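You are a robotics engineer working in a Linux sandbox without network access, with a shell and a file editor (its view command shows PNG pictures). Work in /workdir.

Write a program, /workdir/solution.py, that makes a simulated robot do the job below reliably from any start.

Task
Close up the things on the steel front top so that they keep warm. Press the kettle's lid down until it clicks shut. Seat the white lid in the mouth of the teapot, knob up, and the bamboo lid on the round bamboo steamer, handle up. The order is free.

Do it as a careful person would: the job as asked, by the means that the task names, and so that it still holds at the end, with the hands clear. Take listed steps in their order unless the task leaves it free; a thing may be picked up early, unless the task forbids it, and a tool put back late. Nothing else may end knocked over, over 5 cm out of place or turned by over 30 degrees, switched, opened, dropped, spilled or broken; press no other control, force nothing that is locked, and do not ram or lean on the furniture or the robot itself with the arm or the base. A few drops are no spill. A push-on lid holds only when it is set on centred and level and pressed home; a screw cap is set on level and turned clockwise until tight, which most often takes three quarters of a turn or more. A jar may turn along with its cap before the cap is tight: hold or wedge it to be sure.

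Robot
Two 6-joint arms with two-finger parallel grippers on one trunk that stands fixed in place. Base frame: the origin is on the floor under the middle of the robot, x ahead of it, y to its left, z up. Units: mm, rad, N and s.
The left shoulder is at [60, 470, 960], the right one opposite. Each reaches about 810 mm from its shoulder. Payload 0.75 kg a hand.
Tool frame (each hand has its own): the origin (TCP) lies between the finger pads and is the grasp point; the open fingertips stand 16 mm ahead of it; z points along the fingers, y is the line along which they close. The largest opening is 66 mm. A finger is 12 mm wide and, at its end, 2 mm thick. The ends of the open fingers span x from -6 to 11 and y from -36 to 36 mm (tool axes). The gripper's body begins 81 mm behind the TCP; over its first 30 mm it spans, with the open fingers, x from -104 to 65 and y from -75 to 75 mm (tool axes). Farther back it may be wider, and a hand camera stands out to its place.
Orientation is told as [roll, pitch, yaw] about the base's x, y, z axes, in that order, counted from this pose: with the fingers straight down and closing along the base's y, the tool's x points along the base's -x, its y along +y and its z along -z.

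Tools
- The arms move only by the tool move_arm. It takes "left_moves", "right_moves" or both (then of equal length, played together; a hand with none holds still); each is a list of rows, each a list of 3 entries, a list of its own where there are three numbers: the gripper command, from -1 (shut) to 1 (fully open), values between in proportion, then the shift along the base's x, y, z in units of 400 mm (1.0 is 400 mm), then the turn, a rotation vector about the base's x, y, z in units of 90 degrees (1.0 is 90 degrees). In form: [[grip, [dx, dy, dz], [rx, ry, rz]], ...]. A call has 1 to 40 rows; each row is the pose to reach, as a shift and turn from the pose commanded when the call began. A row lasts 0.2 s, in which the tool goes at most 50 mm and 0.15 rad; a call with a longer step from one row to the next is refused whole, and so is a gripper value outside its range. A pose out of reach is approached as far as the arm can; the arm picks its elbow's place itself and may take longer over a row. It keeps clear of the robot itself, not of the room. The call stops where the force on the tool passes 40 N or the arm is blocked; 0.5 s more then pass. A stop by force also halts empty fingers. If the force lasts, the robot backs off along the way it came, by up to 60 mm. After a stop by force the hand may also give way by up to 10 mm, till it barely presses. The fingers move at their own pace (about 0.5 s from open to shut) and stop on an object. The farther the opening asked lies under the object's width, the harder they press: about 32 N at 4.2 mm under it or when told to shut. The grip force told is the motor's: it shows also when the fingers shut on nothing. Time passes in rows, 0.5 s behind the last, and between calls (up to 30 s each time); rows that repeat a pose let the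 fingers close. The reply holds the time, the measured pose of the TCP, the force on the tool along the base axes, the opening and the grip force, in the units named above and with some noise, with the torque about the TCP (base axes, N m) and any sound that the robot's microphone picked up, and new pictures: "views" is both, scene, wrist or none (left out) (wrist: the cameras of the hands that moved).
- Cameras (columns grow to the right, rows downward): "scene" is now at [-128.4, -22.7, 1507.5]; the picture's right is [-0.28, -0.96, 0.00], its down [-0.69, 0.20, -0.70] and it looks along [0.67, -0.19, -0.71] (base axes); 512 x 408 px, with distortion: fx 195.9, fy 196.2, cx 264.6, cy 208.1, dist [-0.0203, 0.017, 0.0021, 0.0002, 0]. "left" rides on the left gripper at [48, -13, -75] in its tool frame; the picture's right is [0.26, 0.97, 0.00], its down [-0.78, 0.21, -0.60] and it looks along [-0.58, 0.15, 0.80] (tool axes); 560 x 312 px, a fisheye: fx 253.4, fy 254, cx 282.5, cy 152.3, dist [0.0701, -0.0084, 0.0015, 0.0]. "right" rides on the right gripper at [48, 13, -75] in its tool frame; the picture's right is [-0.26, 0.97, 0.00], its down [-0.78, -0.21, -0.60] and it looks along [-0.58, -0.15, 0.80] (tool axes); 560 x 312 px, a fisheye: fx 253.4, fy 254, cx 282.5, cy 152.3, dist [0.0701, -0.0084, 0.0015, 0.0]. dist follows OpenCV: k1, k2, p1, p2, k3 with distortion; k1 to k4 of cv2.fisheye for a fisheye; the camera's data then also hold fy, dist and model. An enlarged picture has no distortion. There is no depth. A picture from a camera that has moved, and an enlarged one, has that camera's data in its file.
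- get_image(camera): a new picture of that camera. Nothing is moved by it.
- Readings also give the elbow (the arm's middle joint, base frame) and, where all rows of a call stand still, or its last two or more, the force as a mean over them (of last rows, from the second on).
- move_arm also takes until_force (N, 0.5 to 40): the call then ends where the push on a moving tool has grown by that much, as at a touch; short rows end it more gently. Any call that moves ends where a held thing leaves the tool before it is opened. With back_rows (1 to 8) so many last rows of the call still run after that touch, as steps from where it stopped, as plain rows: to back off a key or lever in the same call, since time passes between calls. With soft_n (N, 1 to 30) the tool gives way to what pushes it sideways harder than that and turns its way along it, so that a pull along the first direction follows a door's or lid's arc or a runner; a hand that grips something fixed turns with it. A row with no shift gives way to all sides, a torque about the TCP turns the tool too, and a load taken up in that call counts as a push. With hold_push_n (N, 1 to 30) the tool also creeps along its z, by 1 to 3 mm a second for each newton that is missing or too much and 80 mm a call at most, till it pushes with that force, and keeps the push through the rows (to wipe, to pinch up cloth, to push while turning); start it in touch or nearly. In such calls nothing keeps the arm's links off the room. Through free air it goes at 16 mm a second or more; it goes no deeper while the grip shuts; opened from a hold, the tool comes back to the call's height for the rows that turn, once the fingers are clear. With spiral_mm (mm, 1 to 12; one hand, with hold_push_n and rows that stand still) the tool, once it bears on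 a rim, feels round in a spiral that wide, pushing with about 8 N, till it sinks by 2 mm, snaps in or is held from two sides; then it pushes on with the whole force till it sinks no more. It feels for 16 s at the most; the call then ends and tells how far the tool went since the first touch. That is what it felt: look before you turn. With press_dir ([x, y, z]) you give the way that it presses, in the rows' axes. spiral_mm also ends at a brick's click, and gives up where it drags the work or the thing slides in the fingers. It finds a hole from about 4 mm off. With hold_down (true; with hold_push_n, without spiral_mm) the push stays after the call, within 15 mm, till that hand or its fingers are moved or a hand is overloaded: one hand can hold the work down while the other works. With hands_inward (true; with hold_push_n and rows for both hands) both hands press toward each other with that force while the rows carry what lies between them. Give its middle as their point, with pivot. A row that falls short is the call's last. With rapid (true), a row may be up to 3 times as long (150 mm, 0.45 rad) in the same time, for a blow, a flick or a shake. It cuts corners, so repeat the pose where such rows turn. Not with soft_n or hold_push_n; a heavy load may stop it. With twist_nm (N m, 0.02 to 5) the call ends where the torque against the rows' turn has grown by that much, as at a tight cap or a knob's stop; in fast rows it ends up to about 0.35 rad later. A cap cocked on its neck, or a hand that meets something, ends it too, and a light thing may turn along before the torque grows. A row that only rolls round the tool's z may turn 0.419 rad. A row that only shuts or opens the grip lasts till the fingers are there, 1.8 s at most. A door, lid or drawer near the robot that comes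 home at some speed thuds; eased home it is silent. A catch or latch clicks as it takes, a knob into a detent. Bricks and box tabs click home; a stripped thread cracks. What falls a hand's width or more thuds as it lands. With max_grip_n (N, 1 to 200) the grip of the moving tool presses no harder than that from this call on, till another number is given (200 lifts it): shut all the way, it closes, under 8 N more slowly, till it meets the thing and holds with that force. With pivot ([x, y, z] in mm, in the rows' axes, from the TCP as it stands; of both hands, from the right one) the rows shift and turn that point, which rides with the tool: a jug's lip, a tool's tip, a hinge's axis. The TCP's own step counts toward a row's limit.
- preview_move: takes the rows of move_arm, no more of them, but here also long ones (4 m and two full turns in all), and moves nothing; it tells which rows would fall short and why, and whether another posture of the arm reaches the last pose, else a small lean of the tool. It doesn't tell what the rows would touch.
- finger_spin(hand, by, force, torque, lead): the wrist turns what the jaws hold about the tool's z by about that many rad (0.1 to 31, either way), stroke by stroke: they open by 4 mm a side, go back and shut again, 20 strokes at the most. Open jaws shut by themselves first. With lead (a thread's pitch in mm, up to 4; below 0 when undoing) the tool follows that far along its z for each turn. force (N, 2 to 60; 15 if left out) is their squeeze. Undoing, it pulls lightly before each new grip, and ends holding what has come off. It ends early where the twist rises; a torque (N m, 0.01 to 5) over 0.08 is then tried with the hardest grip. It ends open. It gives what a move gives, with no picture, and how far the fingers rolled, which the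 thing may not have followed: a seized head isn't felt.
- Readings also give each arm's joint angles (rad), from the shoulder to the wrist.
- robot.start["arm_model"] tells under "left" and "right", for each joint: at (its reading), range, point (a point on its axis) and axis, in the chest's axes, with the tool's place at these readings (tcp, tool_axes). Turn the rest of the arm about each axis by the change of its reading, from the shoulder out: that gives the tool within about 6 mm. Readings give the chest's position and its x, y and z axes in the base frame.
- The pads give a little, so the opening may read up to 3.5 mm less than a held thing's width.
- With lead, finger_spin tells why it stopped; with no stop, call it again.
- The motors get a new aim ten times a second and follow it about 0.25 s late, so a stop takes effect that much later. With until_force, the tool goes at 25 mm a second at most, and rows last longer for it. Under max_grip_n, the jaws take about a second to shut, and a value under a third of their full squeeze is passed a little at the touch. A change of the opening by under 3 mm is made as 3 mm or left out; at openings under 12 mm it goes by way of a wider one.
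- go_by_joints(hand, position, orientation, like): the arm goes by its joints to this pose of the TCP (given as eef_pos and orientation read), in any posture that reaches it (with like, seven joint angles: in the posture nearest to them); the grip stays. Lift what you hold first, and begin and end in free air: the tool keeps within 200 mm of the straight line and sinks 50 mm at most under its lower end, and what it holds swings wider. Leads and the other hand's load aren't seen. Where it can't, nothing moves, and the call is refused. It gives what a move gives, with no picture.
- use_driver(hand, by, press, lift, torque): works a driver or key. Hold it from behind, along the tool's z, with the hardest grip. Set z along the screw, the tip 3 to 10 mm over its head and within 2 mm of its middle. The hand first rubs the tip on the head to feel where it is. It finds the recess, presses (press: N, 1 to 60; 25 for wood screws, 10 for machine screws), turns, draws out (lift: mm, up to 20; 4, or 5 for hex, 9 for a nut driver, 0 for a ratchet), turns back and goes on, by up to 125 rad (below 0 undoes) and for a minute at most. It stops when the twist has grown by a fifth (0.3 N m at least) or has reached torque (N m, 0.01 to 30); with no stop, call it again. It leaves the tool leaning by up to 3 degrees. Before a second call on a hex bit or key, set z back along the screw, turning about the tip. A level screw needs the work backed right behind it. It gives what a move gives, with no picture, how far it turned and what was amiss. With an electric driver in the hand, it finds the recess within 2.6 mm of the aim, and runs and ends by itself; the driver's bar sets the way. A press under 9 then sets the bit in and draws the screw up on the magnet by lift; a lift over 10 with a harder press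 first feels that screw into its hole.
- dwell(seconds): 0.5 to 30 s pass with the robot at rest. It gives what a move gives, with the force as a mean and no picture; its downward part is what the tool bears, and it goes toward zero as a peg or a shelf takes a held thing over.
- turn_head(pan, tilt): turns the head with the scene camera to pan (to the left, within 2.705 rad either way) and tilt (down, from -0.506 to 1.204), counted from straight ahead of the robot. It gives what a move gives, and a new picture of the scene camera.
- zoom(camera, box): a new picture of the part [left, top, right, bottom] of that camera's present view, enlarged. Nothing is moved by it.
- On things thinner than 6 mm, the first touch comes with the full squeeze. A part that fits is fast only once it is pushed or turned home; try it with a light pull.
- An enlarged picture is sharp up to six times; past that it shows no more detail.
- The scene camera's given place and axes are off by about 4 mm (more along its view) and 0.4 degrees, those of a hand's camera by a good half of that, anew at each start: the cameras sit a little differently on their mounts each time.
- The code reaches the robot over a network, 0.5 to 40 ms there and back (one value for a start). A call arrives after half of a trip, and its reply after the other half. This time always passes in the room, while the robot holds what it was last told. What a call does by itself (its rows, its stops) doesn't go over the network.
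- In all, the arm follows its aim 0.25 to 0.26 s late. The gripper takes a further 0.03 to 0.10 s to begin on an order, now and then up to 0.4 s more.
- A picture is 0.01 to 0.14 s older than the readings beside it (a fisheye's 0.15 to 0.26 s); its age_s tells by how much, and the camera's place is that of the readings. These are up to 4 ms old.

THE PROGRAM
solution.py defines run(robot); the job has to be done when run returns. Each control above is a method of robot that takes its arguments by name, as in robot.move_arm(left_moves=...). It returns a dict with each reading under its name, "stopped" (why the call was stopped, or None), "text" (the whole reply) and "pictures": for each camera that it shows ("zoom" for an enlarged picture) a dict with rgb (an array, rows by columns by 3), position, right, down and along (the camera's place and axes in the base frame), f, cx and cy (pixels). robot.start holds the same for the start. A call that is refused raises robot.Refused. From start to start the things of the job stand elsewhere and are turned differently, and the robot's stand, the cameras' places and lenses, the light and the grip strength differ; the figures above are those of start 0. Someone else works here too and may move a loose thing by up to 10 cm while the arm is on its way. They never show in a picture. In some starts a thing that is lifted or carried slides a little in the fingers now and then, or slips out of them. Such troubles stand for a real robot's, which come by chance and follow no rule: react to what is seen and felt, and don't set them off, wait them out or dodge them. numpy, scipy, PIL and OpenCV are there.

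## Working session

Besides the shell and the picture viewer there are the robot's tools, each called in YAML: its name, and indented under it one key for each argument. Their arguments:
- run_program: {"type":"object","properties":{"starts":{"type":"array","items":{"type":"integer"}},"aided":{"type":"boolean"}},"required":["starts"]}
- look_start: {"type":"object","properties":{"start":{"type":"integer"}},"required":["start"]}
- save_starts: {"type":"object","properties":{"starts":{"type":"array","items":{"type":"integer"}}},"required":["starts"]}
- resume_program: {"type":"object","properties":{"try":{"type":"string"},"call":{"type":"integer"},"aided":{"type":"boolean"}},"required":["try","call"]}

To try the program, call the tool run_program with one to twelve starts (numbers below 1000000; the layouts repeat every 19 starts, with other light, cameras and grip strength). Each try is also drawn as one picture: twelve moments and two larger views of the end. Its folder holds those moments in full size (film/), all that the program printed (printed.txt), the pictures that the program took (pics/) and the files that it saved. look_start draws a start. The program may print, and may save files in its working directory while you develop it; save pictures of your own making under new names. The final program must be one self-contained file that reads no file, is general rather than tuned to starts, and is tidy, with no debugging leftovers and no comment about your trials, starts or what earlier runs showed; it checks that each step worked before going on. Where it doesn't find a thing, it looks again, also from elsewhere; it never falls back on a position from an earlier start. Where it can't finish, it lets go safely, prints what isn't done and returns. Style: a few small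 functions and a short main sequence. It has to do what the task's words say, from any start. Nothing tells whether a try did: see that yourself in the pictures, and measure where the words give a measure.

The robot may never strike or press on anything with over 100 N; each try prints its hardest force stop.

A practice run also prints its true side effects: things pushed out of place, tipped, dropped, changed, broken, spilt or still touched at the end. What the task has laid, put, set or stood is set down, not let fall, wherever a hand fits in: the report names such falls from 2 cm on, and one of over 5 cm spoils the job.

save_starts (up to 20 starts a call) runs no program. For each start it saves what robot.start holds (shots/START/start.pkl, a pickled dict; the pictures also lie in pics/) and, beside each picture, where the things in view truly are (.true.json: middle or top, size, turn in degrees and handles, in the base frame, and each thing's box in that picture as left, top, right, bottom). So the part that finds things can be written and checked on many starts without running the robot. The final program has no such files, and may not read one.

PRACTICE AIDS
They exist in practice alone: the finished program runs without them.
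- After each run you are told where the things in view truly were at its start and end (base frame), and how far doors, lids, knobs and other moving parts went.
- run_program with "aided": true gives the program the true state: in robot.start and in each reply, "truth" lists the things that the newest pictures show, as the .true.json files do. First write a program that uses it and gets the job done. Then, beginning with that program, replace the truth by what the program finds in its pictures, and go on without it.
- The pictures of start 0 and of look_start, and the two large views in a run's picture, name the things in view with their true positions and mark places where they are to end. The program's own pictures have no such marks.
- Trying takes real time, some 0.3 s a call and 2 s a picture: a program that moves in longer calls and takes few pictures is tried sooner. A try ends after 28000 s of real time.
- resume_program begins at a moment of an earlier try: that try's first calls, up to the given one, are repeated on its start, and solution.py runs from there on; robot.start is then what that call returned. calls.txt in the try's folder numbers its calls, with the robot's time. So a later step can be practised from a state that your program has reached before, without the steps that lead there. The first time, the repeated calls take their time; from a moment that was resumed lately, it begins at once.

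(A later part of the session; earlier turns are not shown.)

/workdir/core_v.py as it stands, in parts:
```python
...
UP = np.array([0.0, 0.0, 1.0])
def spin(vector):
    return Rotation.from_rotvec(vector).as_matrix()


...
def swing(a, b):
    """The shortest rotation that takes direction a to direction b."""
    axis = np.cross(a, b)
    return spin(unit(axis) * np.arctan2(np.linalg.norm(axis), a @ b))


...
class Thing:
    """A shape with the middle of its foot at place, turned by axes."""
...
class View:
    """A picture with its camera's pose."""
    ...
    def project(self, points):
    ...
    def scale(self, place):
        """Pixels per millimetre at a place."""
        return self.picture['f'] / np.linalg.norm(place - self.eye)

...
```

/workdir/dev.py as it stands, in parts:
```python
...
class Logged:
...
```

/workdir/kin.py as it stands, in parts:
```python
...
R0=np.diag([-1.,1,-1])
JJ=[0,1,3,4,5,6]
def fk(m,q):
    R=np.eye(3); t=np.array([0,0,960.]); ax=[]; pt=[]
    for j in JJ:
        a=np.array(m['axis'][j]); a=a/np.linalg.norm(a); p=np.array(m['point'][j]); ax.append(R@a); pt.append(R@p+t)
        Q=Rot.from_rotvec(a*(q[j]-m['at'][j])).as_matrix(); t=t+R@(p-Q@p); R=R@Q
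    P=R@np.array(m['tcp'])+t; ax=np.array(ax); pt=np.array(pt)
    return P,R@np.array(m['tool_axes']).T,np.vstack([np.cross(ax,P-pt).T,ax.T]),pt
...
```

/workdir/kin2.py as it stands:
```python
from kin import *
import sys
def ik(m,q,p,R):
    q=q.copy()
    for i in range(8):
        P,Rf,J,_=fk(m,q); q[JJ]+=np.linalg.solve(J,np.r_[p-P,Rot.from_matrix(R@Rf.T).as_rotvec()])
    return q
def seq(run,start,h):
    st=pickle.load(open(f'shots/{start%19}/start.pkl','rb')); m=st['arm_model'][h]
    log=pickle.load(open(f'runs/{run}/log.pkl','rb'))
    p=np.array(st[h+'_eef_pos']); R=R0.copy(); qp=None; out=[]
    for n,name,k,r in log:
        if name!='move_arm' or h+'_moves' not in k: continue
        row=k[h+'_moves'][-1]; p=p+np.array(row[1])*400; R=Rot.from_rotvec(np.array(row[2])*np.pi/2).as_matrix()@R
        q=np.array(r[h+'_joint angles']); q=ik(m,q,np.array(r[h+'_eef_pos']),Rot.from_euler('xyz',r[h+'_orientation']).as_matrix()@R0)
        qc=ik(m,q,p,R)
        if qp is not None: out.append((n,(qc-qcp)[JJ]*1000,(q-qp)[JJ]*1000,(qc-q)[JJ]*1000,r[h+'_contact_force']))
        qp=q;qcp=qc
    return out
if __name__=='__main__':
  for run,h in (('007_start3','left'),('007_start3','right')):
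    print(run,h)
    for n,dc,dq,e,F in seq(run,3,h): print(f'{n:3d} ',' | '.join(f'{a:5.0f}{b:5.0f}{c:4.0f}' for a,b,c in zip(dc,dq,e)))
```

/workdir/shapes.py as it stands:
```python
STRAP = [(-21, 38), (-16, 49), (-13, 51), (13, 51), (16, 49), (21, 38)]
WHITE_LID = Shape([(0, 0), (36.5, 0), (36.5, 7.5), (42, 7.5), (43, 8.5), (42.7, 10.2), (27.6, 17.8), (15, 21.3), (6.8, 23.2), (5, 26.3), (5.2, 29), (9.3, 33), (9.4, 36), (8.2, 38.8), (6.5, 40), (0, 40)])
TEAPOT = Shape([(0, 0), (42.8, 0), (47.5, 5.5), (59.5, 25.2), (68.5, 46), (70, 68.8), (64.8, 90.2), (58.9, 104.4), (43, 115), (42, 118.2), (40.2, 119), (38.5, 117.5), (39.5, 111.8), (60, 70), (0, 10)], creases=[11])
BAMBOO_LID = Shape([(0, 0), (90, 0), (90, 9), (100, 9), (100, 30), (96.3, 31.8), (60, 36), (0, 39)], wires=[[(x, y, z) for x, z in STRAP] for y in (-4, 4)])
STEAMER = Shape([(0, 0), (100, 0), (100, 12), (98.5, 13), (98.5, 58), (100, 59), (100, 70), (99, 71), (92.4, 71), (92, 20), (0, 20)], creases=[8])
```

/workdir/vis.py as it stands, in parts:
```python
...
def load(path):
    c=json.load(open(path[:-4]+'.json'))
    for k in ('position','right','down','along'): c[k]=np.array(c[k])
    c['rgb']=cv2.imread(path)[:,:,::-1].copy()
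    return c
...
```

View /workdir/m.png

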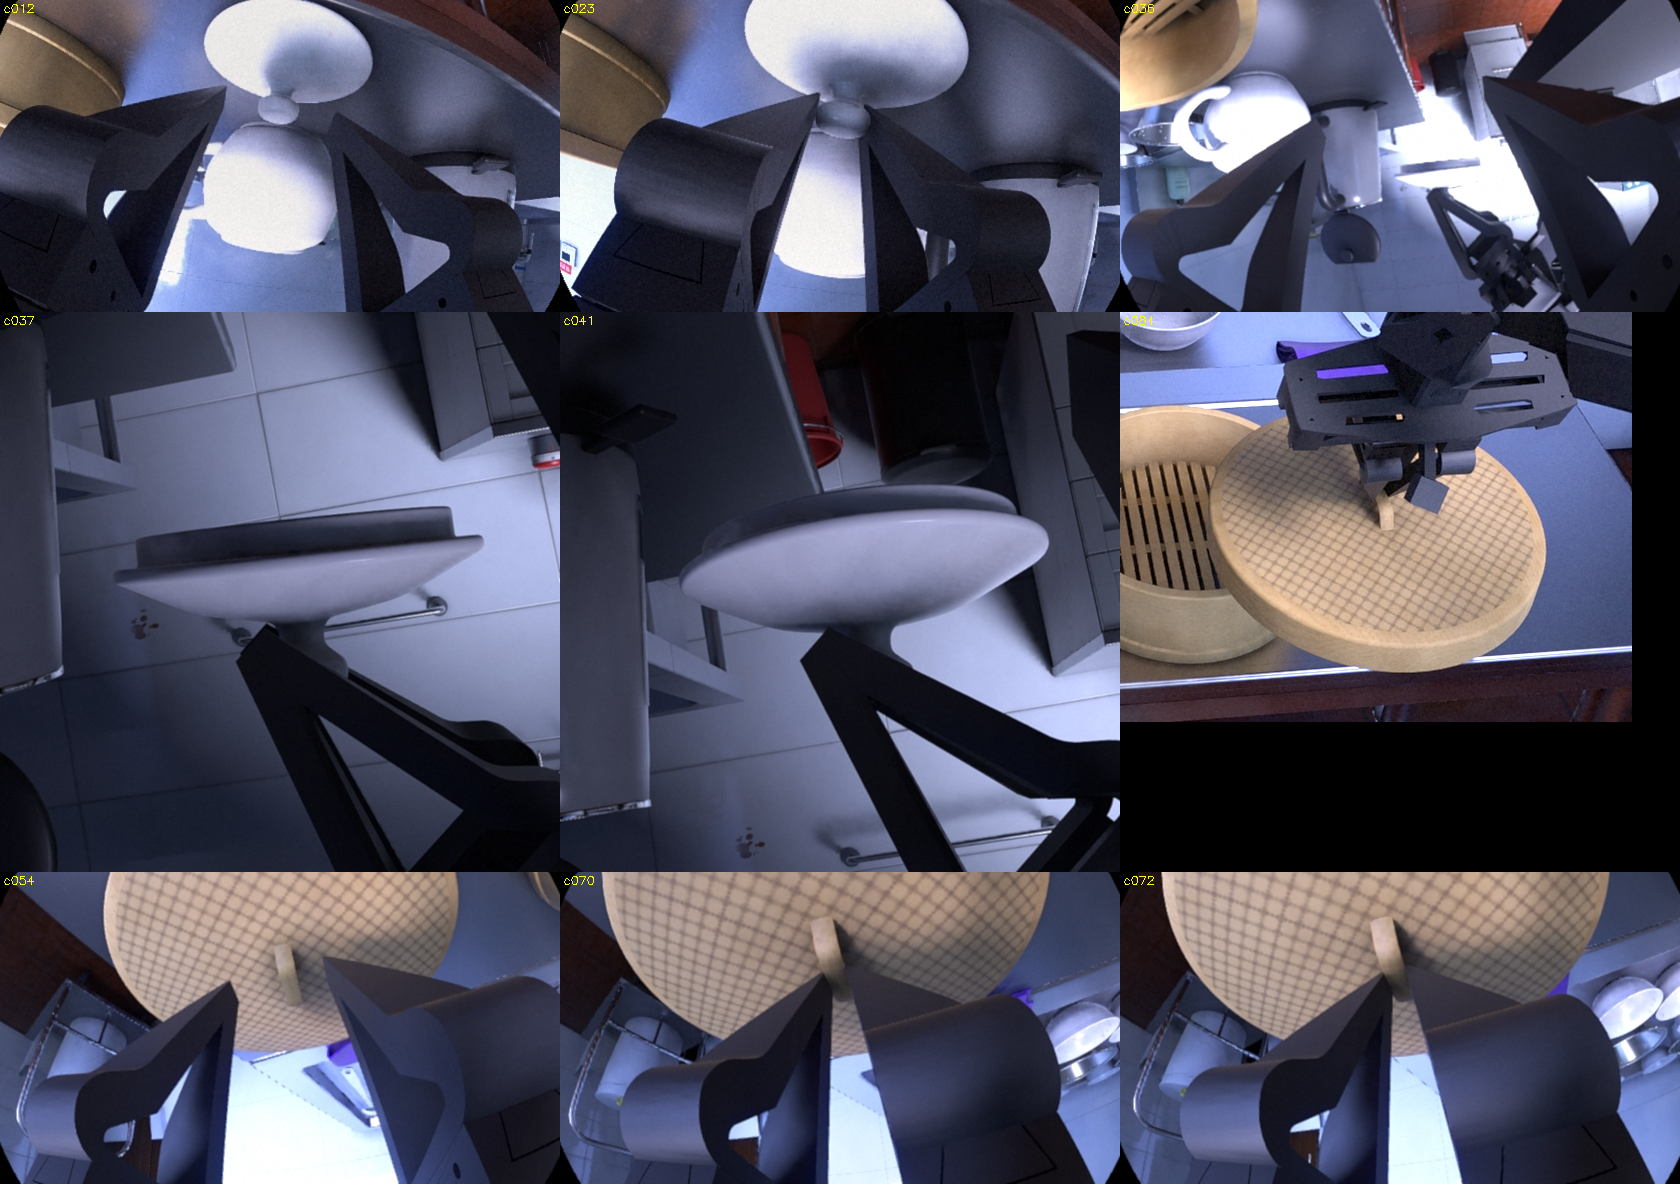

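```bash
cd /workdir && python3 kin2.py && python3 -c "
import pickle;s=pickle.load(open('shots/3/start.pkl','rb'));print(s['arm_model']['left']); print(s.keys()); print(s['text'])"
```

```text
007_start3 left
  2     -4   -0   2 |   138  137  10 |   153  130  14 |  -139 -131 -34 |  -222 -210  -8 |   259  248  34
  3     -4   -0  -2 |     2    1  11 |    24   34   4 |    -8  -15 -27 |   -18  -26  -1 |     7   19  22
  5   -101 -101  -3 |   108  107  12 |   -89  -71 -14 |   -12  -10 -29 |   -69  -68  -1 |   -63  -60  19
  6     -1   -4   0 |     1    8   5 |   -16  -23  -6 |    -0    1 -30 |    -1   -1  -2 |    -5  -15  29
  7      3    1   2 |    -7    1  -3 |     8   -2   3 |    -1   -8 -22 |    -0   -4   2 |    10   16  24
  8      5    2   5 |   -16   -1 -17 |    20   24  -2 |     5   -1 -16 |     3   -4   9 |    -0   10  13
  9      0    1   4 |    -6   -0 -24 |   -16   -5 -13 |     8   17 -25 |     7    7   9 |   -16  -26  23
 10     -1    1   3 |    -6    1 -30 |   -12  -11 -13 |    -9   -9 -25 |     1    2   8 |    10    9  24
 11     -1   -0   2 |    -7   -4 -34 |     0    1 -14 |     0   -2 -23 |    -1   -1   8 |     1    4  21
 13    -48  -45  -0 |    50   13   4 |   -67  -68 -13 |     8    3 -19 |   -27  -19   1 |   -45  -43  19
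 14     -2   -3   1 |    36   35   5 |     0   -4  -9 |     4    5 -20 |    -5   -6   2 |    -4   -3  18
 15      1    1   1 |     2    0   7 |     3    1  -7 |    -1   -4 -18 |     1   -5   9 |    -1    4  13
 16      0   -1   2 |     0    0   7 |    12   10  -5 |    -3    2 -23 |     1   -1  11 |     3   -5  21
 17      1    0   3 |    21   20   8 |    -4    0  -9 |   -17  -12 -28 |    -6   -3   9 |    25   18  28
 18      1   -0   4 |     1    0   8 |    -4    1 -14 |    -5   -9 -24 |    -3   -4  10 |     7   14  22
 19      2    4   2 |     1    3   6 |   -10   -9 -15 |     7    3 -20 |     4    4  10 |   -10   -1  12
 20     -6   -1  -3 |    -8    1  -3 |    10   -3  -3 |    -1    4 -25 |    -6    2   1 |    -6   -3   9
 22     -0   -3  -0 |    -0   -2  -1 |     0    4  -7 |     0   -8 -17 |    -0   -5   7 |     0   -5  14
 24      0   -2   2 |  -102  -64 -39 |   -44  -36 -14 |   101  106 -23 |    95   92  10 |  -149 -150  15
 26    122  123   1 |  -179 -179 -39 |   -73  -73 -14 |    95   91 -18 |   263  264   8 |  -105  -95   5
 27     -1    1  -0 |   -17  -14 -42 |    29    6   9 |     6    4 -17 |    -9    5  -5 |     3   -3  11
 28     -1    0  -1 |    -7   -7 -42 |    45   38  16 |    -5   -1 -20 |   -28  -21 -12 |    20   15  16
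 29     -2   -0  -2 |     4   -1 -36 |   -15   -2   3 |     3    5 -23 |     6    4  -9 |   -10   -8  14
 30     -3   -4  -1 |    11    0 -24 |   -27  -18  -6 |     0   -1 -21 |     8    0  -1 |    -9   -4   9
 31      7    3   3 |     5   -1 -18 |    27   20   1 |    -9   -9 -21 |   -11  -12  -0 |    22   19  12
 85   -382 -377  -2 |   -88 -103  -3 |   282  284  -2 |  1445 1405  20 |  -454 -433 -22 | -2515-2483 -19
 86      8    3   3 |    13   14  -3 |     5   -2   6 |    -4   -0  16 |   -40  -25 -37 |    -9   -7 -21
 87     59   56   6 |   104  103  -3 |   -10  -10   7 |   629  559  85 |  -150 -165 -23 |  -546 -488 -79
 88      2    1   7 |    -4    3  -9 |     4   -1  12 |    25   36  74 |     5    1 -18 |   -16  -26 -69
007_start3 right
 33    220  226  -1 |   569  572   2 |   -22   -9 -15 |   658  660   4 |  -229 -240   6 |  -939 -935 -11
 34     -4    1  -6 |    -6    5  -9 |    -6   -8 -13 |    -1    7  -5 |     2    3   5 |    -5   -9  -6
 35    -11   -9  -7 |   -17   -1 -25 |    -1   -6  -8 |   -18  -24   2 |     7    6   6 |    13   13  -6
 38     28   21   0 |   -76  -70 -30 |  -112  -97 -23 |  -258 -240 -17 |    76   68  14 |   309  292  11
 39      8    9  -1 |   -10   -6 -34 |    -9  -19 -13 |   -18  -33  -2 |     7   18   4 |    18   35  -7
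 42    -44  -34 -10 |  -348 -371 -11 |    14   16 -15 | -1056-1060   1 |   445  447   1 |  2010 2007  -4
 43   -392 -390 -12 |   153  131  11 |    13   12 -14 |    38   30  10 |  -245 -229 -14 |   -79  -70 -13
 44     -4  -10  -6 |   148  149  10 |   213  198   2 |   -49  -41   2 |  -347 -346 -15 |    73   68  -8
 45      6    0  -0 |     1    5   5 |    16   15   2 |   -10  -15   6 |    -2   -7 -10 |     9   12 -11
 46      6    5   1 |    -5    1  -1 |     1    4  -1 |     5    2   9 |     5    0  -6 |    -3    3 -17
 48    -54  -48  -5 |   137  123  13 |  -135 -111 -26 |    28   24  13 |    -6   -9  -2 |   -76  -75 -19
 49     -6   -8  -3 |    14   21   6 |   -25  -34 -17 |     3    8   8 |     4    2  -1 |    -1  -11  -9
 50      2   -1   0 |    -7    0  -1 |     9   -0  -7 |    -5   -1   4 |     1    0  -1 |    10    2  -0
 51      4    3   2 |   -13   -0 -15 |    18   14  -3 |    -6   -8   6 |    -1   -2   0 |    11   18  -8
 52      2    1   3 |   -11   -0 -26 |   -23  -11 -16 |     8    8   7 |    26   23   3 |   -14  -12 -10
 53     -1    1   1 |    -3    1 -30 |   -12   -9 -19 |    -0    3   3 |    -6   -2  -1 |    -3   -6  -6
 55    -22  -18  -3 |    83   49   4 |   -86  -89 -15 |     5    9  -0 |   -10   -5  -7 |   -21  -25  -2
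 56     -4   -2  -4 |    32   32   5 |     2   -0 -14 |    -5  -11   6 |    -3  -10   1 |     4    7  -5
 57     -1   -2  -3 |     1   -0   6 |     1   -1 -11 |     7    9   4 |     7    6   2 |    -3   -1  -7
 58      1   -0  -2 |    18   20   4 |    13    4  -2 |    -9   -2  -3 |   -26  -17  -6 |     6    3  -3
 59      1    1  -2 |    -2   -1   3 |     9   16  -9 |    -7  -22  12 |    -9  -15  -0 |     4   20 -18
 60      4   -0   2 |    -1    1   1 |   -12   -4 -17 |    15   16  11 |    12    8   3 |   -13  -18 -14
 61      2    2   2 |    -0    0   0 |   -16  -17 -17 |     2   10   3 |     9   13   0 |    -0  -10  -4
 62     -6    0  -5 |    -4    0  -4 |    30   20  -6 |   -11  -14   6 |   -30  -25  -5 |    10   13  -7
 63     -1   -1  -5 |    -3   -0  -7 |    -6    1 -13 |     4    6   3 |    10    0   5 |    -1   -5  -3
 64     -2   -2  -5 |    -4   -0 -11 |   -13   -3 -23 |    -0   -6   8 |    17   11  11 |     0    5  -8
 65      5    1  -1 |     0    0 -11 |   -22  -33 -13 |     5   -0  13 |    15   31  -6 |    -1    2 -11
 66      6    2   3 |    -2   -0 -12 |    62   52  -2 |    -7    4   2 |   -66  -65  -7 |    14    6  -2
 67     -9    0  -6 |    -9    0 -21 |   -52  -31 -23 |    11    0  12 |    65   46  13 |   -29  -10 -21
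 69      0   -3  -3 |    -0   -1 -21 |    -0   -5 -17 |    -0    7   5 |     0    7   5 |     0   -9 -12
 71      0   -1  -3 |   -83  -67 -37 |   -91  -93 -15 |    29   27   6 |   172  176   1 |   -42  -40 -13
 73      0   -0  -2 |   -60  -62 -36 |  -187 -188 -13 |    23   24   5 |   244  247  -1 |   -43  -45 -11
 74    583  578   3 |  -309 -317 -28 |   359  344   1 |  -121 -113  -3 |    -3   -0  -4 |   378  369  -3
 75     -3    2  -2 |     7   -1 -20 |    26   20   7 |    15    3  10 |   -19   -8 -16 |    -1    5  -9
 76     -5    0  -7 |     9    0 -12 |     5   11   2 |    13   14   9 |   -12  -15 -13 |    -6   -5 -10
 77    -11  -14  -4 |    12    0   0 |    -6    3  -7 |    -0    4   5 |    -1  -12  -2 |    -6  -11  -5
 78     18   20  -6 |    10    7   3 |    -5    1 -14 |    -8  -10   7 |    13    6   5 |    21   30 -14
 79    -27  -26  -7 |     2    3   2 |   -21  -13 -21 |    10   11   6 |    16   15   6 |   -39  -43 -10
 80     15    9  -1 |    -1    2  -1 |     3   -7 -10 |    -6   -2   3 |    -7    3  -3 |    23   19  -7
 81      6    6  -1 |    -3    0  -4 |    11    1  -1 |    -4   -4   3 |    -9   -5  -8 |     4    1  -5
 82     -0   -0  -1 |    -6    0 -11 |    19   19  -1 |    -0   -0   3 |   -10  -10  -7 |     4    3  -5
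 83     -1    0  -2 |    -2   -0 -12 |   -31  -20 -13 |     3   -0   6 |    27   25  -5 |    -7   -4  -7
{'at': [-0.85591, -0.2056, 0.0, 1.39818, -0.00087, 1.97693, -0.85573], 'range': [[-3.05433, 3.05433], [-1.81514, 1.22173], [0.0, 0.0], [0.03491, 3.10669], [-3.05433, 3.05433], [-1.8326, 2.19911], [-3.05433, 3.05433]], 'point': [[60.0, 470.0, -48.0], [60.0, 470.0, 0.0], [60.0, 470.0, 0.0], [58.1, 467.8, 305.8], [179.9, 608.1, 379.7], [240.8, 678.3, 416.6], [238.8, 676.2, 311.9]], 'axis': [[0.0, 0.0, -1.0], [-0.7552, 0.6555, 0.0], [0.0, 0.0, 0.0], [-0.7552, 0.6555, 0.0], [-0.6092, -0.7018, -0.3693], [-0.7554, 0.6553, 0.0008], [0.0188, 0.0205, 0.9996]], 'slides': [False, False, False, False, False, False, False], 'tcp': [237.1, 674.2, 217.0], 'tool_axes': [[-0.9998, -0.0011, 0.0181], [-0.0015, 0.9998, -0.0205], [-0.018, -0.0205, -0.9996]]}
dict_keys(['stopped', 'text', 'time_s', 'left_eef_pos', 'left_orientation', 'left_contact_force', 'left_wrist_torque', 'left_grip_width', 'left_gripper_force', 'left_joint angles', 'left_elbow', 'right_eef_pos', 'right_orientation', 'right_contact_force', 'right_wrist_torque', 'right_grip_width', 'right_gripper_force', 'right_joint angles', 'right_elbow', 'chest position', 'chest axes', 'head pan, tilt', 'pictures', 'arm_model'])
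time_s: 0.0
left_eef_pos: [237.0, 674.2, 1177.1]
left_orientation: [-0.021, 0.018, 0.001]
left_contact_force: [0.1, 1.1, 0.3]
left_wrist_torque: [-0.06, 0.01, 0.04]
left_grip_width: 65.9
left_gripper_force: 0.0
left_joint angles: [-0.855, -0.206, 0.0, 1.398, 0.0, 1.977, -0.855]
left_elbow: [58.0, 467.9, 1266.2]
right_eef_pos: [300.9, -470.3, 1158.4]
right_orientation: [0.0, 0.006, -0.004]
right_contact_force: [0.0, -0.6, -1.1]
right_wrist_torque: [-0.03, -0.05, 0.0]
right_grip_width: 65.9
right_gripper_force: 0.0
right_joint angles: [0.0, -0.335, 0.0, 1.583, 0.0, 1.901, 0.002]
right_elbow: [18.1, -470.0, 1263.0]
chest position: [-0.1, -0.0, 959.8]
chest axes: [[1.0, 0.0, 0.0], [0.0, 1.0, 0.0], [0.0, 0.0, 1.0]]
head pan, tilt: [-0.087, 0.67]
```

```bash
cd /workdir && cat > kin3.py <<'E'
from kin2 import *
import cv2
def seq2(run,start,h):
    st=pickle.load(open(f'shots/{start%19}/start.pkl','rb')); m=st['arm_model'][h]
    log=pickle.load(open(f'runs/{run}/log.pkl','rb'))
    p=np.array(st[h+'_eef_pos']); R=R0.copy(); qp=None; out=[]
    for n,name,k,r in log:
        if name!='move_arm' or h+'_moves' not in k: continue
        row=k[h+'_moves'][-1]; p=p+np.array(row[1])*400; R=Rot.from_rotvec(np.array(row[2])*np.pi/2).as_matrix()@R
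        q=np.array(r[h+'_joint angles']); q=ik(m,q,np.array(r[h+'_eef_pos']),Rot.from_euler('xyz',r[h+'_orientation']).as_matrix()@R0)
        qc=ik(m,q,p,R); P,Rf,J,_=fk(m,q)
        tau=J.T@np.r_[np.array(r[h+'_contact_force'])/1000,r[h+'_wrist_torque']]
        if qp is not None: out.append((n,(qc-qcp)[JJ]*1000,(q-qp)[JJ]*1000,(qc-q)[JJ]*1000,tau))
        qp=q;qcp=qc
    return out
if __name__=='__main__':
  im=np.full((900,1500,3),255,np.uint8)
  for row,(run,s,h) in enumerate((('007_start3',3,'left'),('007_start3',3,'right'),('006_start3',3,'left'))):
    o=seq2(run,s,h); E=np.array([x[3] for x in o]); T=np.array([x[4] for x in o]); D=np.array([x[2] for x in o])
    for j in range(6):
        print(run,h,j,'tau range',T[:,j].min().round(2),T[:,j].max().round(2),'e range',E[:,j].min().round(),E[:,j].max().round(),'corr',np.corrcoef(E[:,j],T[:,j])[0,1].round(2),'slope mrad/Nm',np.polyfit(T[:,j],E[:,j],1).round(1))
        x0,y0=j*250+125,row*300+150; sc=110/abs(T[:,j]).max()
        cv2.line(im,(x0-120,y0),(x0+120,y0),(200,200,200)); cv2.line(im,(x0,y0-140),(x0,y0+140),(200,200,200))
        for t,e,d in zip(T[:,j],E[:,j],D[:,j]): cv2.circle(im,(int(x0+t*sc),int(y0-e*3)),3,(0,0,255) if d>4 else (255,0,0) if d<-4 else (0,160,0),-1)
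  cv2.imwrite('m.png',im)
E
python3 kin3.py
```

```text
007_start3 left 0 tau range -2.06 2.66 e range -3.0 7.0 corr 0.03 slope mrad/Nm [0.1 1.3]
007_start3 left 1 tau range -3.4 5.14 e range -42.0 12.0 corr -0.82 slope mrad/Nm [-6.1 -7.5]
007_start3 left 2 tau range -4.38 4.89 e range -15.0 16.0 corr -0.55 slope mrad/Nm [-1.7 -2.1]
007_start3 left 3 tau range -0.74 1.09 e range -34.0 85.0 corr -0.3 slope mrad/Nm [-13.3 -11.6]
007_start3 left 4 tau range -3.84 2.94 e range -37.0 11.0 corr -0.15 slope mrad/Nm [-1.  -0.5]
007_start3 left 5 tau range -0.11 0.13 e range -79.0 34.0 corr 0.46 slope mrad/Nm [217.5   8.3]
007_start3 right 0 tau range -1.24 1.7 e range -12.0 3.0 corr -0.29 slope mrad/Nm [-1.8 -2.6]
007_start3 right 1 tau range -2.59 4.52 e range -37.0 13.0 corr -0.66 slope mrad/Nm [-4.8 -5.3]
007_start3 right 2 tau range -3.55 4.9 e range -26.0 7.0 corr -0.83 slope mrad/Nm [-2.2 -8. ]
007_start3 right 3 tau range -0.86 0.54 e range -17.0 13.0 corr 0.44 slope mrad/Nm [6.7 4.8]
007_start3 right 4 tau range -3.03 2.95 e range -16.0 14.0 corr 0.24 slope mrad/Nm [ 1.2 -1.7]
007_start3 right 5 tau range -0.15 0.14 e range -21.0 11.0 corr 0.14 slope mrad/Nm [14.2 -8. ]
006_start3 left 0 tau range -2.19 2.12 e range -3.0 6.0 corr -0.07 slope mrad/Nm [-0.1  2.6]
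006_start3 left 1 tau range -2.98 4.32 e range -56.0 -14.0 corr 0.27 slope mrad/Nm [  1.  -30.7]
006_start3 left 2 tau range -6.26 6.5 e range -19.0 32.0 corr -0.61 slope mrad/Nm [-1.3 17.7]
006_start3 left 3 tau range -0.45 0.55 e range -28.0 -17.0 corr 0.5 slope mrad/Nm [  4.1 -23.9]
006_start3 left 4 tau range -5.07 4.99 e range -31.0 -2.0 corr 0.47 slope mrad/Nm [  0.7 -22.6]
006_start3 left 5 tau range -0.04 0.05 e range 5.0 23.0 corr 0.16 slope mrad/Nm [29.1 16.7]
```

View /workdir/m.png

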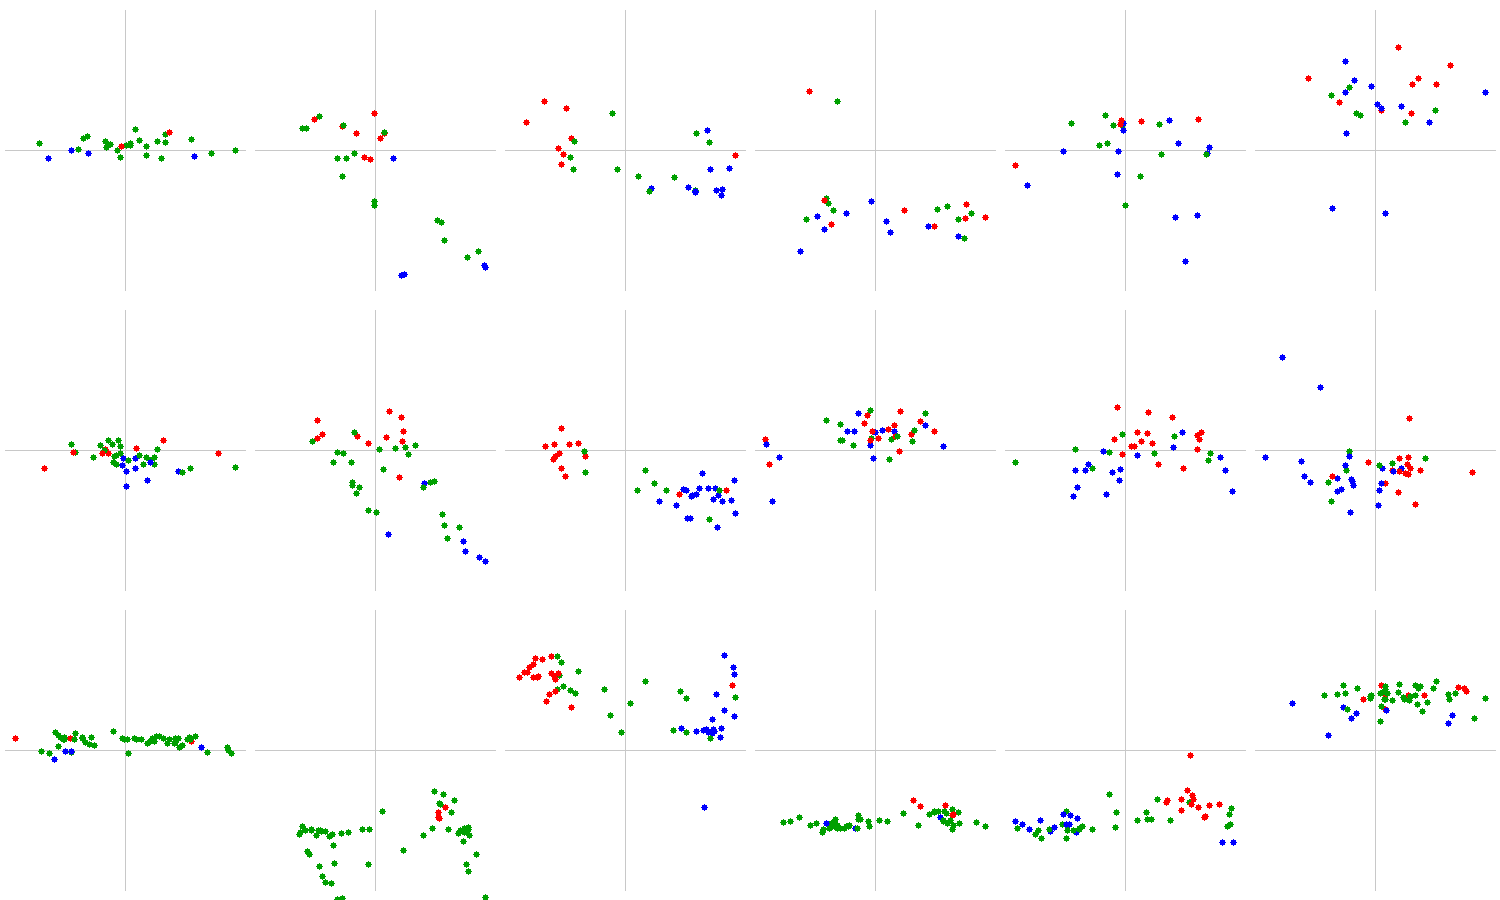

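```bash
cd /workdir && cat > core_m.py <<'E'


TOOL_DOWN = np.diag([-1.0, 1.0, -1.0])
PLAY = np.array([2.5, 19, 9, 0, 5, 0]) / 1000


def aim(heading, tilt):
    """Tool axes for fingers that lean from straight down by tilt toward heading (rad)."""
    return Rotation.from_euler('yz', [-tilt, heading]).as_matrix() @ TOOL_DOWN


class Arm:
    def __init__(self, robot, side):
        self.robot, self.side = robot, side
        self.reading, self.grip = robot.start, 1.0
        self.lean = np.eye(3)         # how the hand truly stands against its readings
        self.slack = np.zeros(6)      # where each joint's command lies within its play

    def read(self, name):
        return np.array(self.reading[f'{self.side}_{name}'])

    @property
    def place(self):
        return self.read('eef_pos')

    @property
    def axes(self):
        return self.lean @ Rotation.from_euler('xyz', self.read('orientation')).as_matrix() @ TOOL_DOWN

    def jacobian(self):
        """How the tool shifts and turns with each joint."""
        model, columns = self.robot.start['arm_model'][self.side], []
        turn, origin = np.eye(3), np.array(self.robot.start['chest position'])
        for angle, at, point, axis in zip(self.read('joint angles'), model['at'], model['point'], model['axis']):
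            if any(axis):
                columns.append(np.r_[np.cross(turn @ axis, self.place - origin - turn @ point), turn @ axis])
                joint = spin(np.array(axis) * (angle - at))
                turn, origin = turn @ joint, origin + turn @ (point - joint @ point)
        return np.array(columns).T

    def shift(self, shift, turn=np.zeros(3), pace=30.0, rest=0, **options):
        count = int(np.clip(np.ceil(max(np.linalg.norm(shift) / pace, np.linalg.norm(turn) / .11)), 1, 40 - rest))
        parts = np.minimum(np.arange(1, count + rest + 1) / count, 1)
        rows = [[self.grip, (k * np.array(shift) / 400).tolist(), (k * turn / (np.pi / 2)).tolist()] for k in parts]
        self.reading = self.robot.move_arm(**{f'{self.side}_moves': rows}, **options)
        self.slack = np.clip(self.slack + np.linalg.solve(self.jacobian(), np.r_[shift, turn]), -PLAY, PLAY)
        return self.reading

    def step(self, shift, turn=np.zeros(3), pace=30.0, ff=1, **options):
        """Shift and turn the tool, adding what the joints' play will swallow."""
        jacobian = self.jacobian()
        wanted = np.linalg.solve(jacobian, np.r_[shift, turn])
        extra = ff * jacobian @ ((np.sign(wanted) * PLAY - self.slack) * np.minimum(abs(wanted) / .003, 1) ** 2)
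        return self.shift(shift + extra[:3], turn + extra[3:], pace, **options)

    def go(self, place, axes=None, within=None, pace=30.0, **options):
        for _ in range(8):
            turn = np.zeros(3) if axes is None else Rotation.from_matrix(axes @ self.axes.T).as_rotvec()
            self.step(place - self.place, turn * (np.linalg.norm(turn) > .012), pace, **options)
            if self.reading['stopped'] or within is None or np.linalg.norm((place - self.place) * [1, 1, .5]) < within:
                break
        return not self.reading['stopped']

    def set_grip(self, width, **options):
        self.grip = width / 33 - 1
        self.shift(np.zeros(3), **options)

    def view(self):
        view = View(self.robot.get_image(camera=self.side)['pictures'][self.side])
        view.turn(self.lean, self.place)
        return view

    def close_view(self, wide, place, half):
        centre, size = wide.project(place), half * wide.scale(place)
        box = np.r_[np.maximum(centre - size, 0), np.minimum(centre + size, wide.size)]
        view = View(self.robot.zoom(camera=self.side, box=[int(v) for v in box])['pictures']['zoom'])
        view.turn(self.lean, self.place)
        return view

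    def level(self, thing):
        """Take a thing that stands upright as the measure of the hand's lean."""
        fix = swing(thing.axes[:, 2], UP)
        self.lean = fix @ self.lean
        return Thing(thing.shape, self.place + fix @ (thing.place - self.place), fix @ thing.axes, thing.match)


def head_zoom(robot, head, place, half):
    centre, size = head.project(place), half * head.scale(place) * np.array([1.25, 1])
    box = np.r_[np.maximum(centre - size, 0), np.minimum(centre + size, head.size)]
    return View(robot.zoom(camera='scene', box=[int(v) for v in box])['pictures']['zoom'])
E
cat > e5.py <<'E'
def run(robot):
    robot=Logged(robot); T=robot.truth; N=robot.note
    head=View(robot.start['pictures']['scene']); L,R=Arm(robot,'left'),Arm(robot,'right')
    H=np.array(T['kettle lid']['pivot'])
    def arc(deg,r=85,off=0): 
        a=np.radians(deg); return H+np.array([-28,r*np.cos(a)-off*np.sin(a),r*np.sin(a)+off*np.cos(a)])
    ax=aim(0,np.radians(35)); tip=ax@[5,0,16]
    L.grip=-1
    L.go(arc(110)-tip+[-60,0,90],ax); L.go(arc(110)-tip,ax,4)
    head_zoom(robot,head,H,200); L.view()
    for d in (95,80,65,50,35,20):
        L.go(arc(d,80,8)-tip,ax,pace=12); N('force',L.read('contact_force'))
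        if d in(80,50,20): head_zoom(robot,head,H,200)
    L.view()
    r=L.step(np.array([0,0,-50.]),pace=4,until_force=20); N(r['text'])
    head_zoom(robot,head,H,200);L.view()
    r=L.step(np.array([0,0,60.]),pace=15); N(r['text'])
    head_zoom(robot,head,H,200);L.view()
    rng=np.random.default_rng(0)
    for arm,P,tilt in ((L,np.array([T['teapot']['centre'][0],T['teapot']['centre'][1]-30,1050.]),40),(R,np.r_[T['bamboo steamer']['centre'][:2],950.],20)):
        ax=aim(0,np.radians(tilt)); arm.go(P+UP*60,ax); arm.go(P,ax,3)
        for ff in (0,1):
            E=[]
            for k in range(10):
                goal=P+rng.uniform(-6,6,3); e=[]
                for i in range(4):
                    turn=Rotation.from_matrix(ax @ arm.axes.T).as_rotvec()
                    arm.step(goal-arm.place,turn*(np.linalg.norm(turn)>.012),ff=ff); e.append(arm.place-goal)
                E.append(e)
            E=np.array(E); N(arm.side,'ff',ff,'rms by iteration',np.sqrt((E**2).mean(0)).round(1).tolist())
        arm.go(np.array([300,470 if arm is L else -470,1160]),aim(0,0))
E
cat core_v.py shapes.py core_m.py dev.py e5.py > solution.py
```

```text
(no output)
```

run_program:
  starts: [3,1]
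  aided: true

```text
start 3: the program ran to its end; ended at 157 s after 194 calls; force stops 0; side effects: none; picture: runs/008_start3/film.png
truly, at the start (base frame, mm): kettle lid middle [561.0, 257.0, 1056.0], turned to 81.8 degrees (shut 0.0, open 82.0); teapot lid middle [437.0, 65.0, 820.0], turned -113.0 degrees; teapot middle [590.0, 94.0, 859.0], turned -90.0 degrees; steamer lid middle [541.0, -428.0, 826.0], turned 166.0 degrees; bamboo steamer middle [509.0, -163.0, 836.0], turned 0.0 degrees
truly, at the end (base frame, mm): kettle lid middle [563.0, 306.0, 999.0], turned to -0.0 degrees (shut 0.0, open 82.0); teapot lid middle [437.0, 65.0, 820.0], turned -113.0 degrees; teapot middle [590.0, 94.0, 859.0], turned -90.0 degrees; steamer lid middle [541.0, -428.0, 826.0], turned 166.0 degrees; bamboo steamer middle [509.0, -163.0, 836.0], turned 0.0 degrees
truly, parts that move: kettle lid turns from 0 (shut) to 82 (open) degrees: 81.8 at the start, -0 to 81.8 on the way, -0 at the end; kettle switch turns from 0 (shut) to 14 (open) degrees: 0 at the start, 0 to 0 on the way, 0 at the end
5 force [ 17.2 -12.9   6.9]
6 force [ 16.9 -11.3   6.8]
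8 force [ 15.4 -10.    5.9]
9 force [15.6 -9.   5.6]
11 force [16.1 -8.5  4.7]
12 force [16.4 -8.3  4.7]
15 time_s: 15.7
left_eef_pos: [527.2, 322.4, 1021.1]
left_orientation: [-0.008, -0.646, -0.003]
left_contact_force: [-4.7, 0.9, -2.1]
left_wrist_torque: [-0.03, -0.32, -0.11]
left_grip_width: 0.0
left_gripper_force: 15.5
left_joint angles: [0.396, 0.087, 0.0, 1.73, -0.333, 0.744, 0.567]
left_elbow: [138.9, 436.9, 1254.0]
right_eef_pos: [300.6, -470.2, 1158.4]
right_orientation: [-0.002, 0.009, -0.004]
right_contact_force: [0.2, -0.2, -0.3]
right_wrist_torque: [0.01, -0.11, 0.04]
right_grip_width: 65.9
right_gripper_force: 0.0
right_joint angles: [0.0, -0.335, 0.0, 1.583, -0.002, 1.902, 0.002]
right_elbow: [18.1, -470.0, 1263.0]
left joints allow a turn about the tool's z of: [3.491, -2.443]
chest position: [-0.1, -0.0, 959.8]
chest axes: [[1.0, 0.0, 0.0001], [0.0, 1.0, 0.0], [-0.0001, 0.0, 1.0]]
head pan, tilt: [-0.087, 0.67]
stopped in row 18 (left hand): the force on the tool changed by as much as was asked; the commanded pose now lies on the row's line, as far along as the tool got
18 time_s: 17.7
left_eef_pos: [530.4, 322.4, 1091.3]
left_orientation: [-0.011, -0.658, 0.005]
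left_contact_force: [-0.3, 0.4, -7.9]
left_wrist_torque: [-0.05, -0.36, -0.07]
left_grip_width: 0.0
left_gripper_force: 14.8
left_joint angles: [0.396, 0.061, 0.0, 1.531, -0.286, 0.948, 0.494]
left_elbow: [132.0, 439.9, 1255.9]
right_eef_pos: [300.6, -470.2, 1158.4]
right_orientation: [-0.002, 0.009, -0.004]
right_contact_force: [-0.5, -0.4, -0.8]
right_wrist_torque: [0.01, -0.12, 0.0]
right_grip_width: 65.9
right_gripper_force: 0.0
right_joint angles: [0.0, -0.335, 0.0, 1.583, -0.002, 1.902, 0.002]
right_elbow: [18.1, -470.0, 1263.0]
left joints allow a turn about the tool's z of: [3.491, -2.443]
chest position: [-0.1, -0.0, 959.8]
chest axes: [[1.0, 0.0, 0.0], [0.0, 1.0, 0.0], [0.0, 0.0, 1.0]]
head pan, tilt: [-0.087, 0.67]
69 left ff 0 rms by iteration [[10.0, 11.3, 11.8], [10.0, 10.6, 11.1], [9.9, 10.4, 7.1], [9.9, 9.7, 8.8]]
109 left ff 1 rms by iteration [[9.5, 8.8, 9.3], [9.4, 8.8, 9.7], [9.4, 8.8, 10.5], [9.5, 8.9, 9.6]]
153 right ff 0 rms by iteration [[1.9, 1.3, 5.5], [0.9, 1.0, 4.5], [0.6, 0.7, 3.8], [0.9, 0.9, 2.3]]
193 right ff 1 rms by iteration [[0.9, 0.8, 1.7], [0.5, 0.8, 1.3], [0.9, 0.7, 1.5], [1.0, 0.7, 2.4]]

start 1: the program ran to its end; ended at 155 s after 193 calls; force stops 0; side effects: none; picture: runs/008_start1/film.png
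truly, at the start (base frame, mm): kettle lid middle [561.0, 257.0, 1056.0], turned to 81.8 degrees (shut 0.0, open 82.0); teapot lid middle [445.0, 73.0, 820.0], turned -53.0 degrees; teapot middle [590.0, 94.0, 859.0], turned -90.0 degrees; steamer lid middle [500.0, -401.0, 826.0], turned -141.0 degrees; bamboo steamer middle [510.0, -140.0, 836.0], turned -90.0 degrees
truly, at the end (base frame, mm): kettle lid middle [563.0, 306.0, 999.0], turned to -0.0 degrees (shut 0.0, open 82.0); teapot lid middle [445.0, 73.0, 820.0], turned -53.0 degrees; teapot middle [590.0, 94.0, 859.0], turned -90.0 degrees; steamer lid middle [500.0, -401.0, 826.0], turned -141.0 degrees; bamboo steamer middle [510.0, -140.0, 836.0], turned -90.0 degrees
truly, parts that move: kettle lid turns from 0 (shut) to 82 (open) degrees: 81.8 at the start, -0 to 81.8 on the way, -0 at the end; kettle switch turns from 0 (shut) to 14 (open) degrees: 0 at the start, 0 to 0 on the way, 0 at the end
5 force [ 16.8 -13.    6.5]
6 force [ 18.4 -11.3   7.8]
8 force [ 17.5 -11.6   7. ]
9 force [ 17.3 -10.    6.1]
11 force [17.1 -9.2  6. ]
12 force [16.6 -8.1  4.5]
15 time_s: 15.4
left_eef_pos: [527.6, 322.7, 1023.3]
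left_orientation: [-0.008, -0.649, 0.004]
left_contact_force: [-7.9, 4.4, -4.7]
left_wrist_torque: [-0.16, -0.38, -0.12]
left_grip_width: 0.0
left_gripper_force: 16.6
left_joint angles: [0.398, 0.086, 0.0, 1.724, -0.342, 0.749, 0.581]
left_elbow: [137.9, 436.9, 1254.0]
right_eef_pos: [300.2, -469.8, 1158.8]
right_orientation: [0.0, 0.005, -0.002]
right_contact_force: [0.5, -1.3, -0.8]
right_wrist_torque: [0.08, -0.09, 0.05]
right_grip_width: 66.0
right_gripper_force: 0.0
right_joint angles: [0.002, -0.337, 0.0, 1.581, 0.0, 1.902, 0.003]
right_elbow: [16.9, -469.8, 1263.0]
left joints allow a turn about the tool's z of: [3.491, -2.443]
chest position: [-0.1, -0.3, 959.9]
chest axes: [[1.0, 0.0, 0.0], [0.0, 1.0, 0.0], [0.0, 0.0, 1.0]]
head pan, tilt: [-0.234, 0.796]
stopped in row 17 (left hand): the force on the tool changed by as much as was asked; the commanded pose now lies on the row's line, as far along as the tool got
18 time_s: 17.1
left_eef_pos: [531.4, 321.0, 1092.1]
left_orientation: [-0.019, -0.66, 0.012]
left_contact_force: [-0.1, -1.0, -8.5]
left_wrist_torque: [-0.04, -0.38, -0.07]
left_grip_width: 0.0
left_gripper_force: 16.8
left_joint angles: [0.398, 0.063, 0.0, 1.525, -0.281, 0.946, 0.494]
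left_elbow: [132.0, 440.2, 1256.0]
right_eef_pos: [300.2, -469.8, 1158.8]
right_orientation: [0.0, 0.005, -0.002]
right_contact_force: [-0.1, 0.0, -0.7]
right_wrist_torque: [0.07, -0.1, 0.04]
right_grip_width: 66.0
right_gripper_force: 0.1
right_joint angles: [0.002, -0.337, 0.0, 1.581, 0.0, 1.902, 0.003]
right_elbow: [16.9, -469.8, 1263.0]
left joints allow a turn about the tool's z of: [3.491, -2.443]
chest position: [-0.1, -0.3, 959.9]
chest axes: [[1.0, 0.0, 0.0], [0.0, 1.0, 0.0], [0.0, 0.0, 1.0]]
head pan, tilt: [-0.234, 0.796]
69 left ff 0 rms by iteration [[9.9, 10.8, 9.2], [9.8, 10.2, 8.1], [9.8, 10.1, 6.6], [9.8, 9.7, 5.8]]
109 left ff 1 rms by iteration [[9.6, 8.7, 6.7], [9.6, 8.7, 7.1], [9.6, 8.7, 6.9], [9.5, 8.7, 7.0]]
152 right ff 0 rms by iteration [[1.2, 2.0, 4.9], [0.7, 0.9, 5.9], [1.1, 1.1, 4.0], [0.9, 0.7, 2.8]]
192 right ff 1 rms by iteration [[1.0, 0.8, 2.5], [0.7, 0.6, 1.0], [0.7, 0.9, 1.8], [0.6, 0.7, 2.3]]
```

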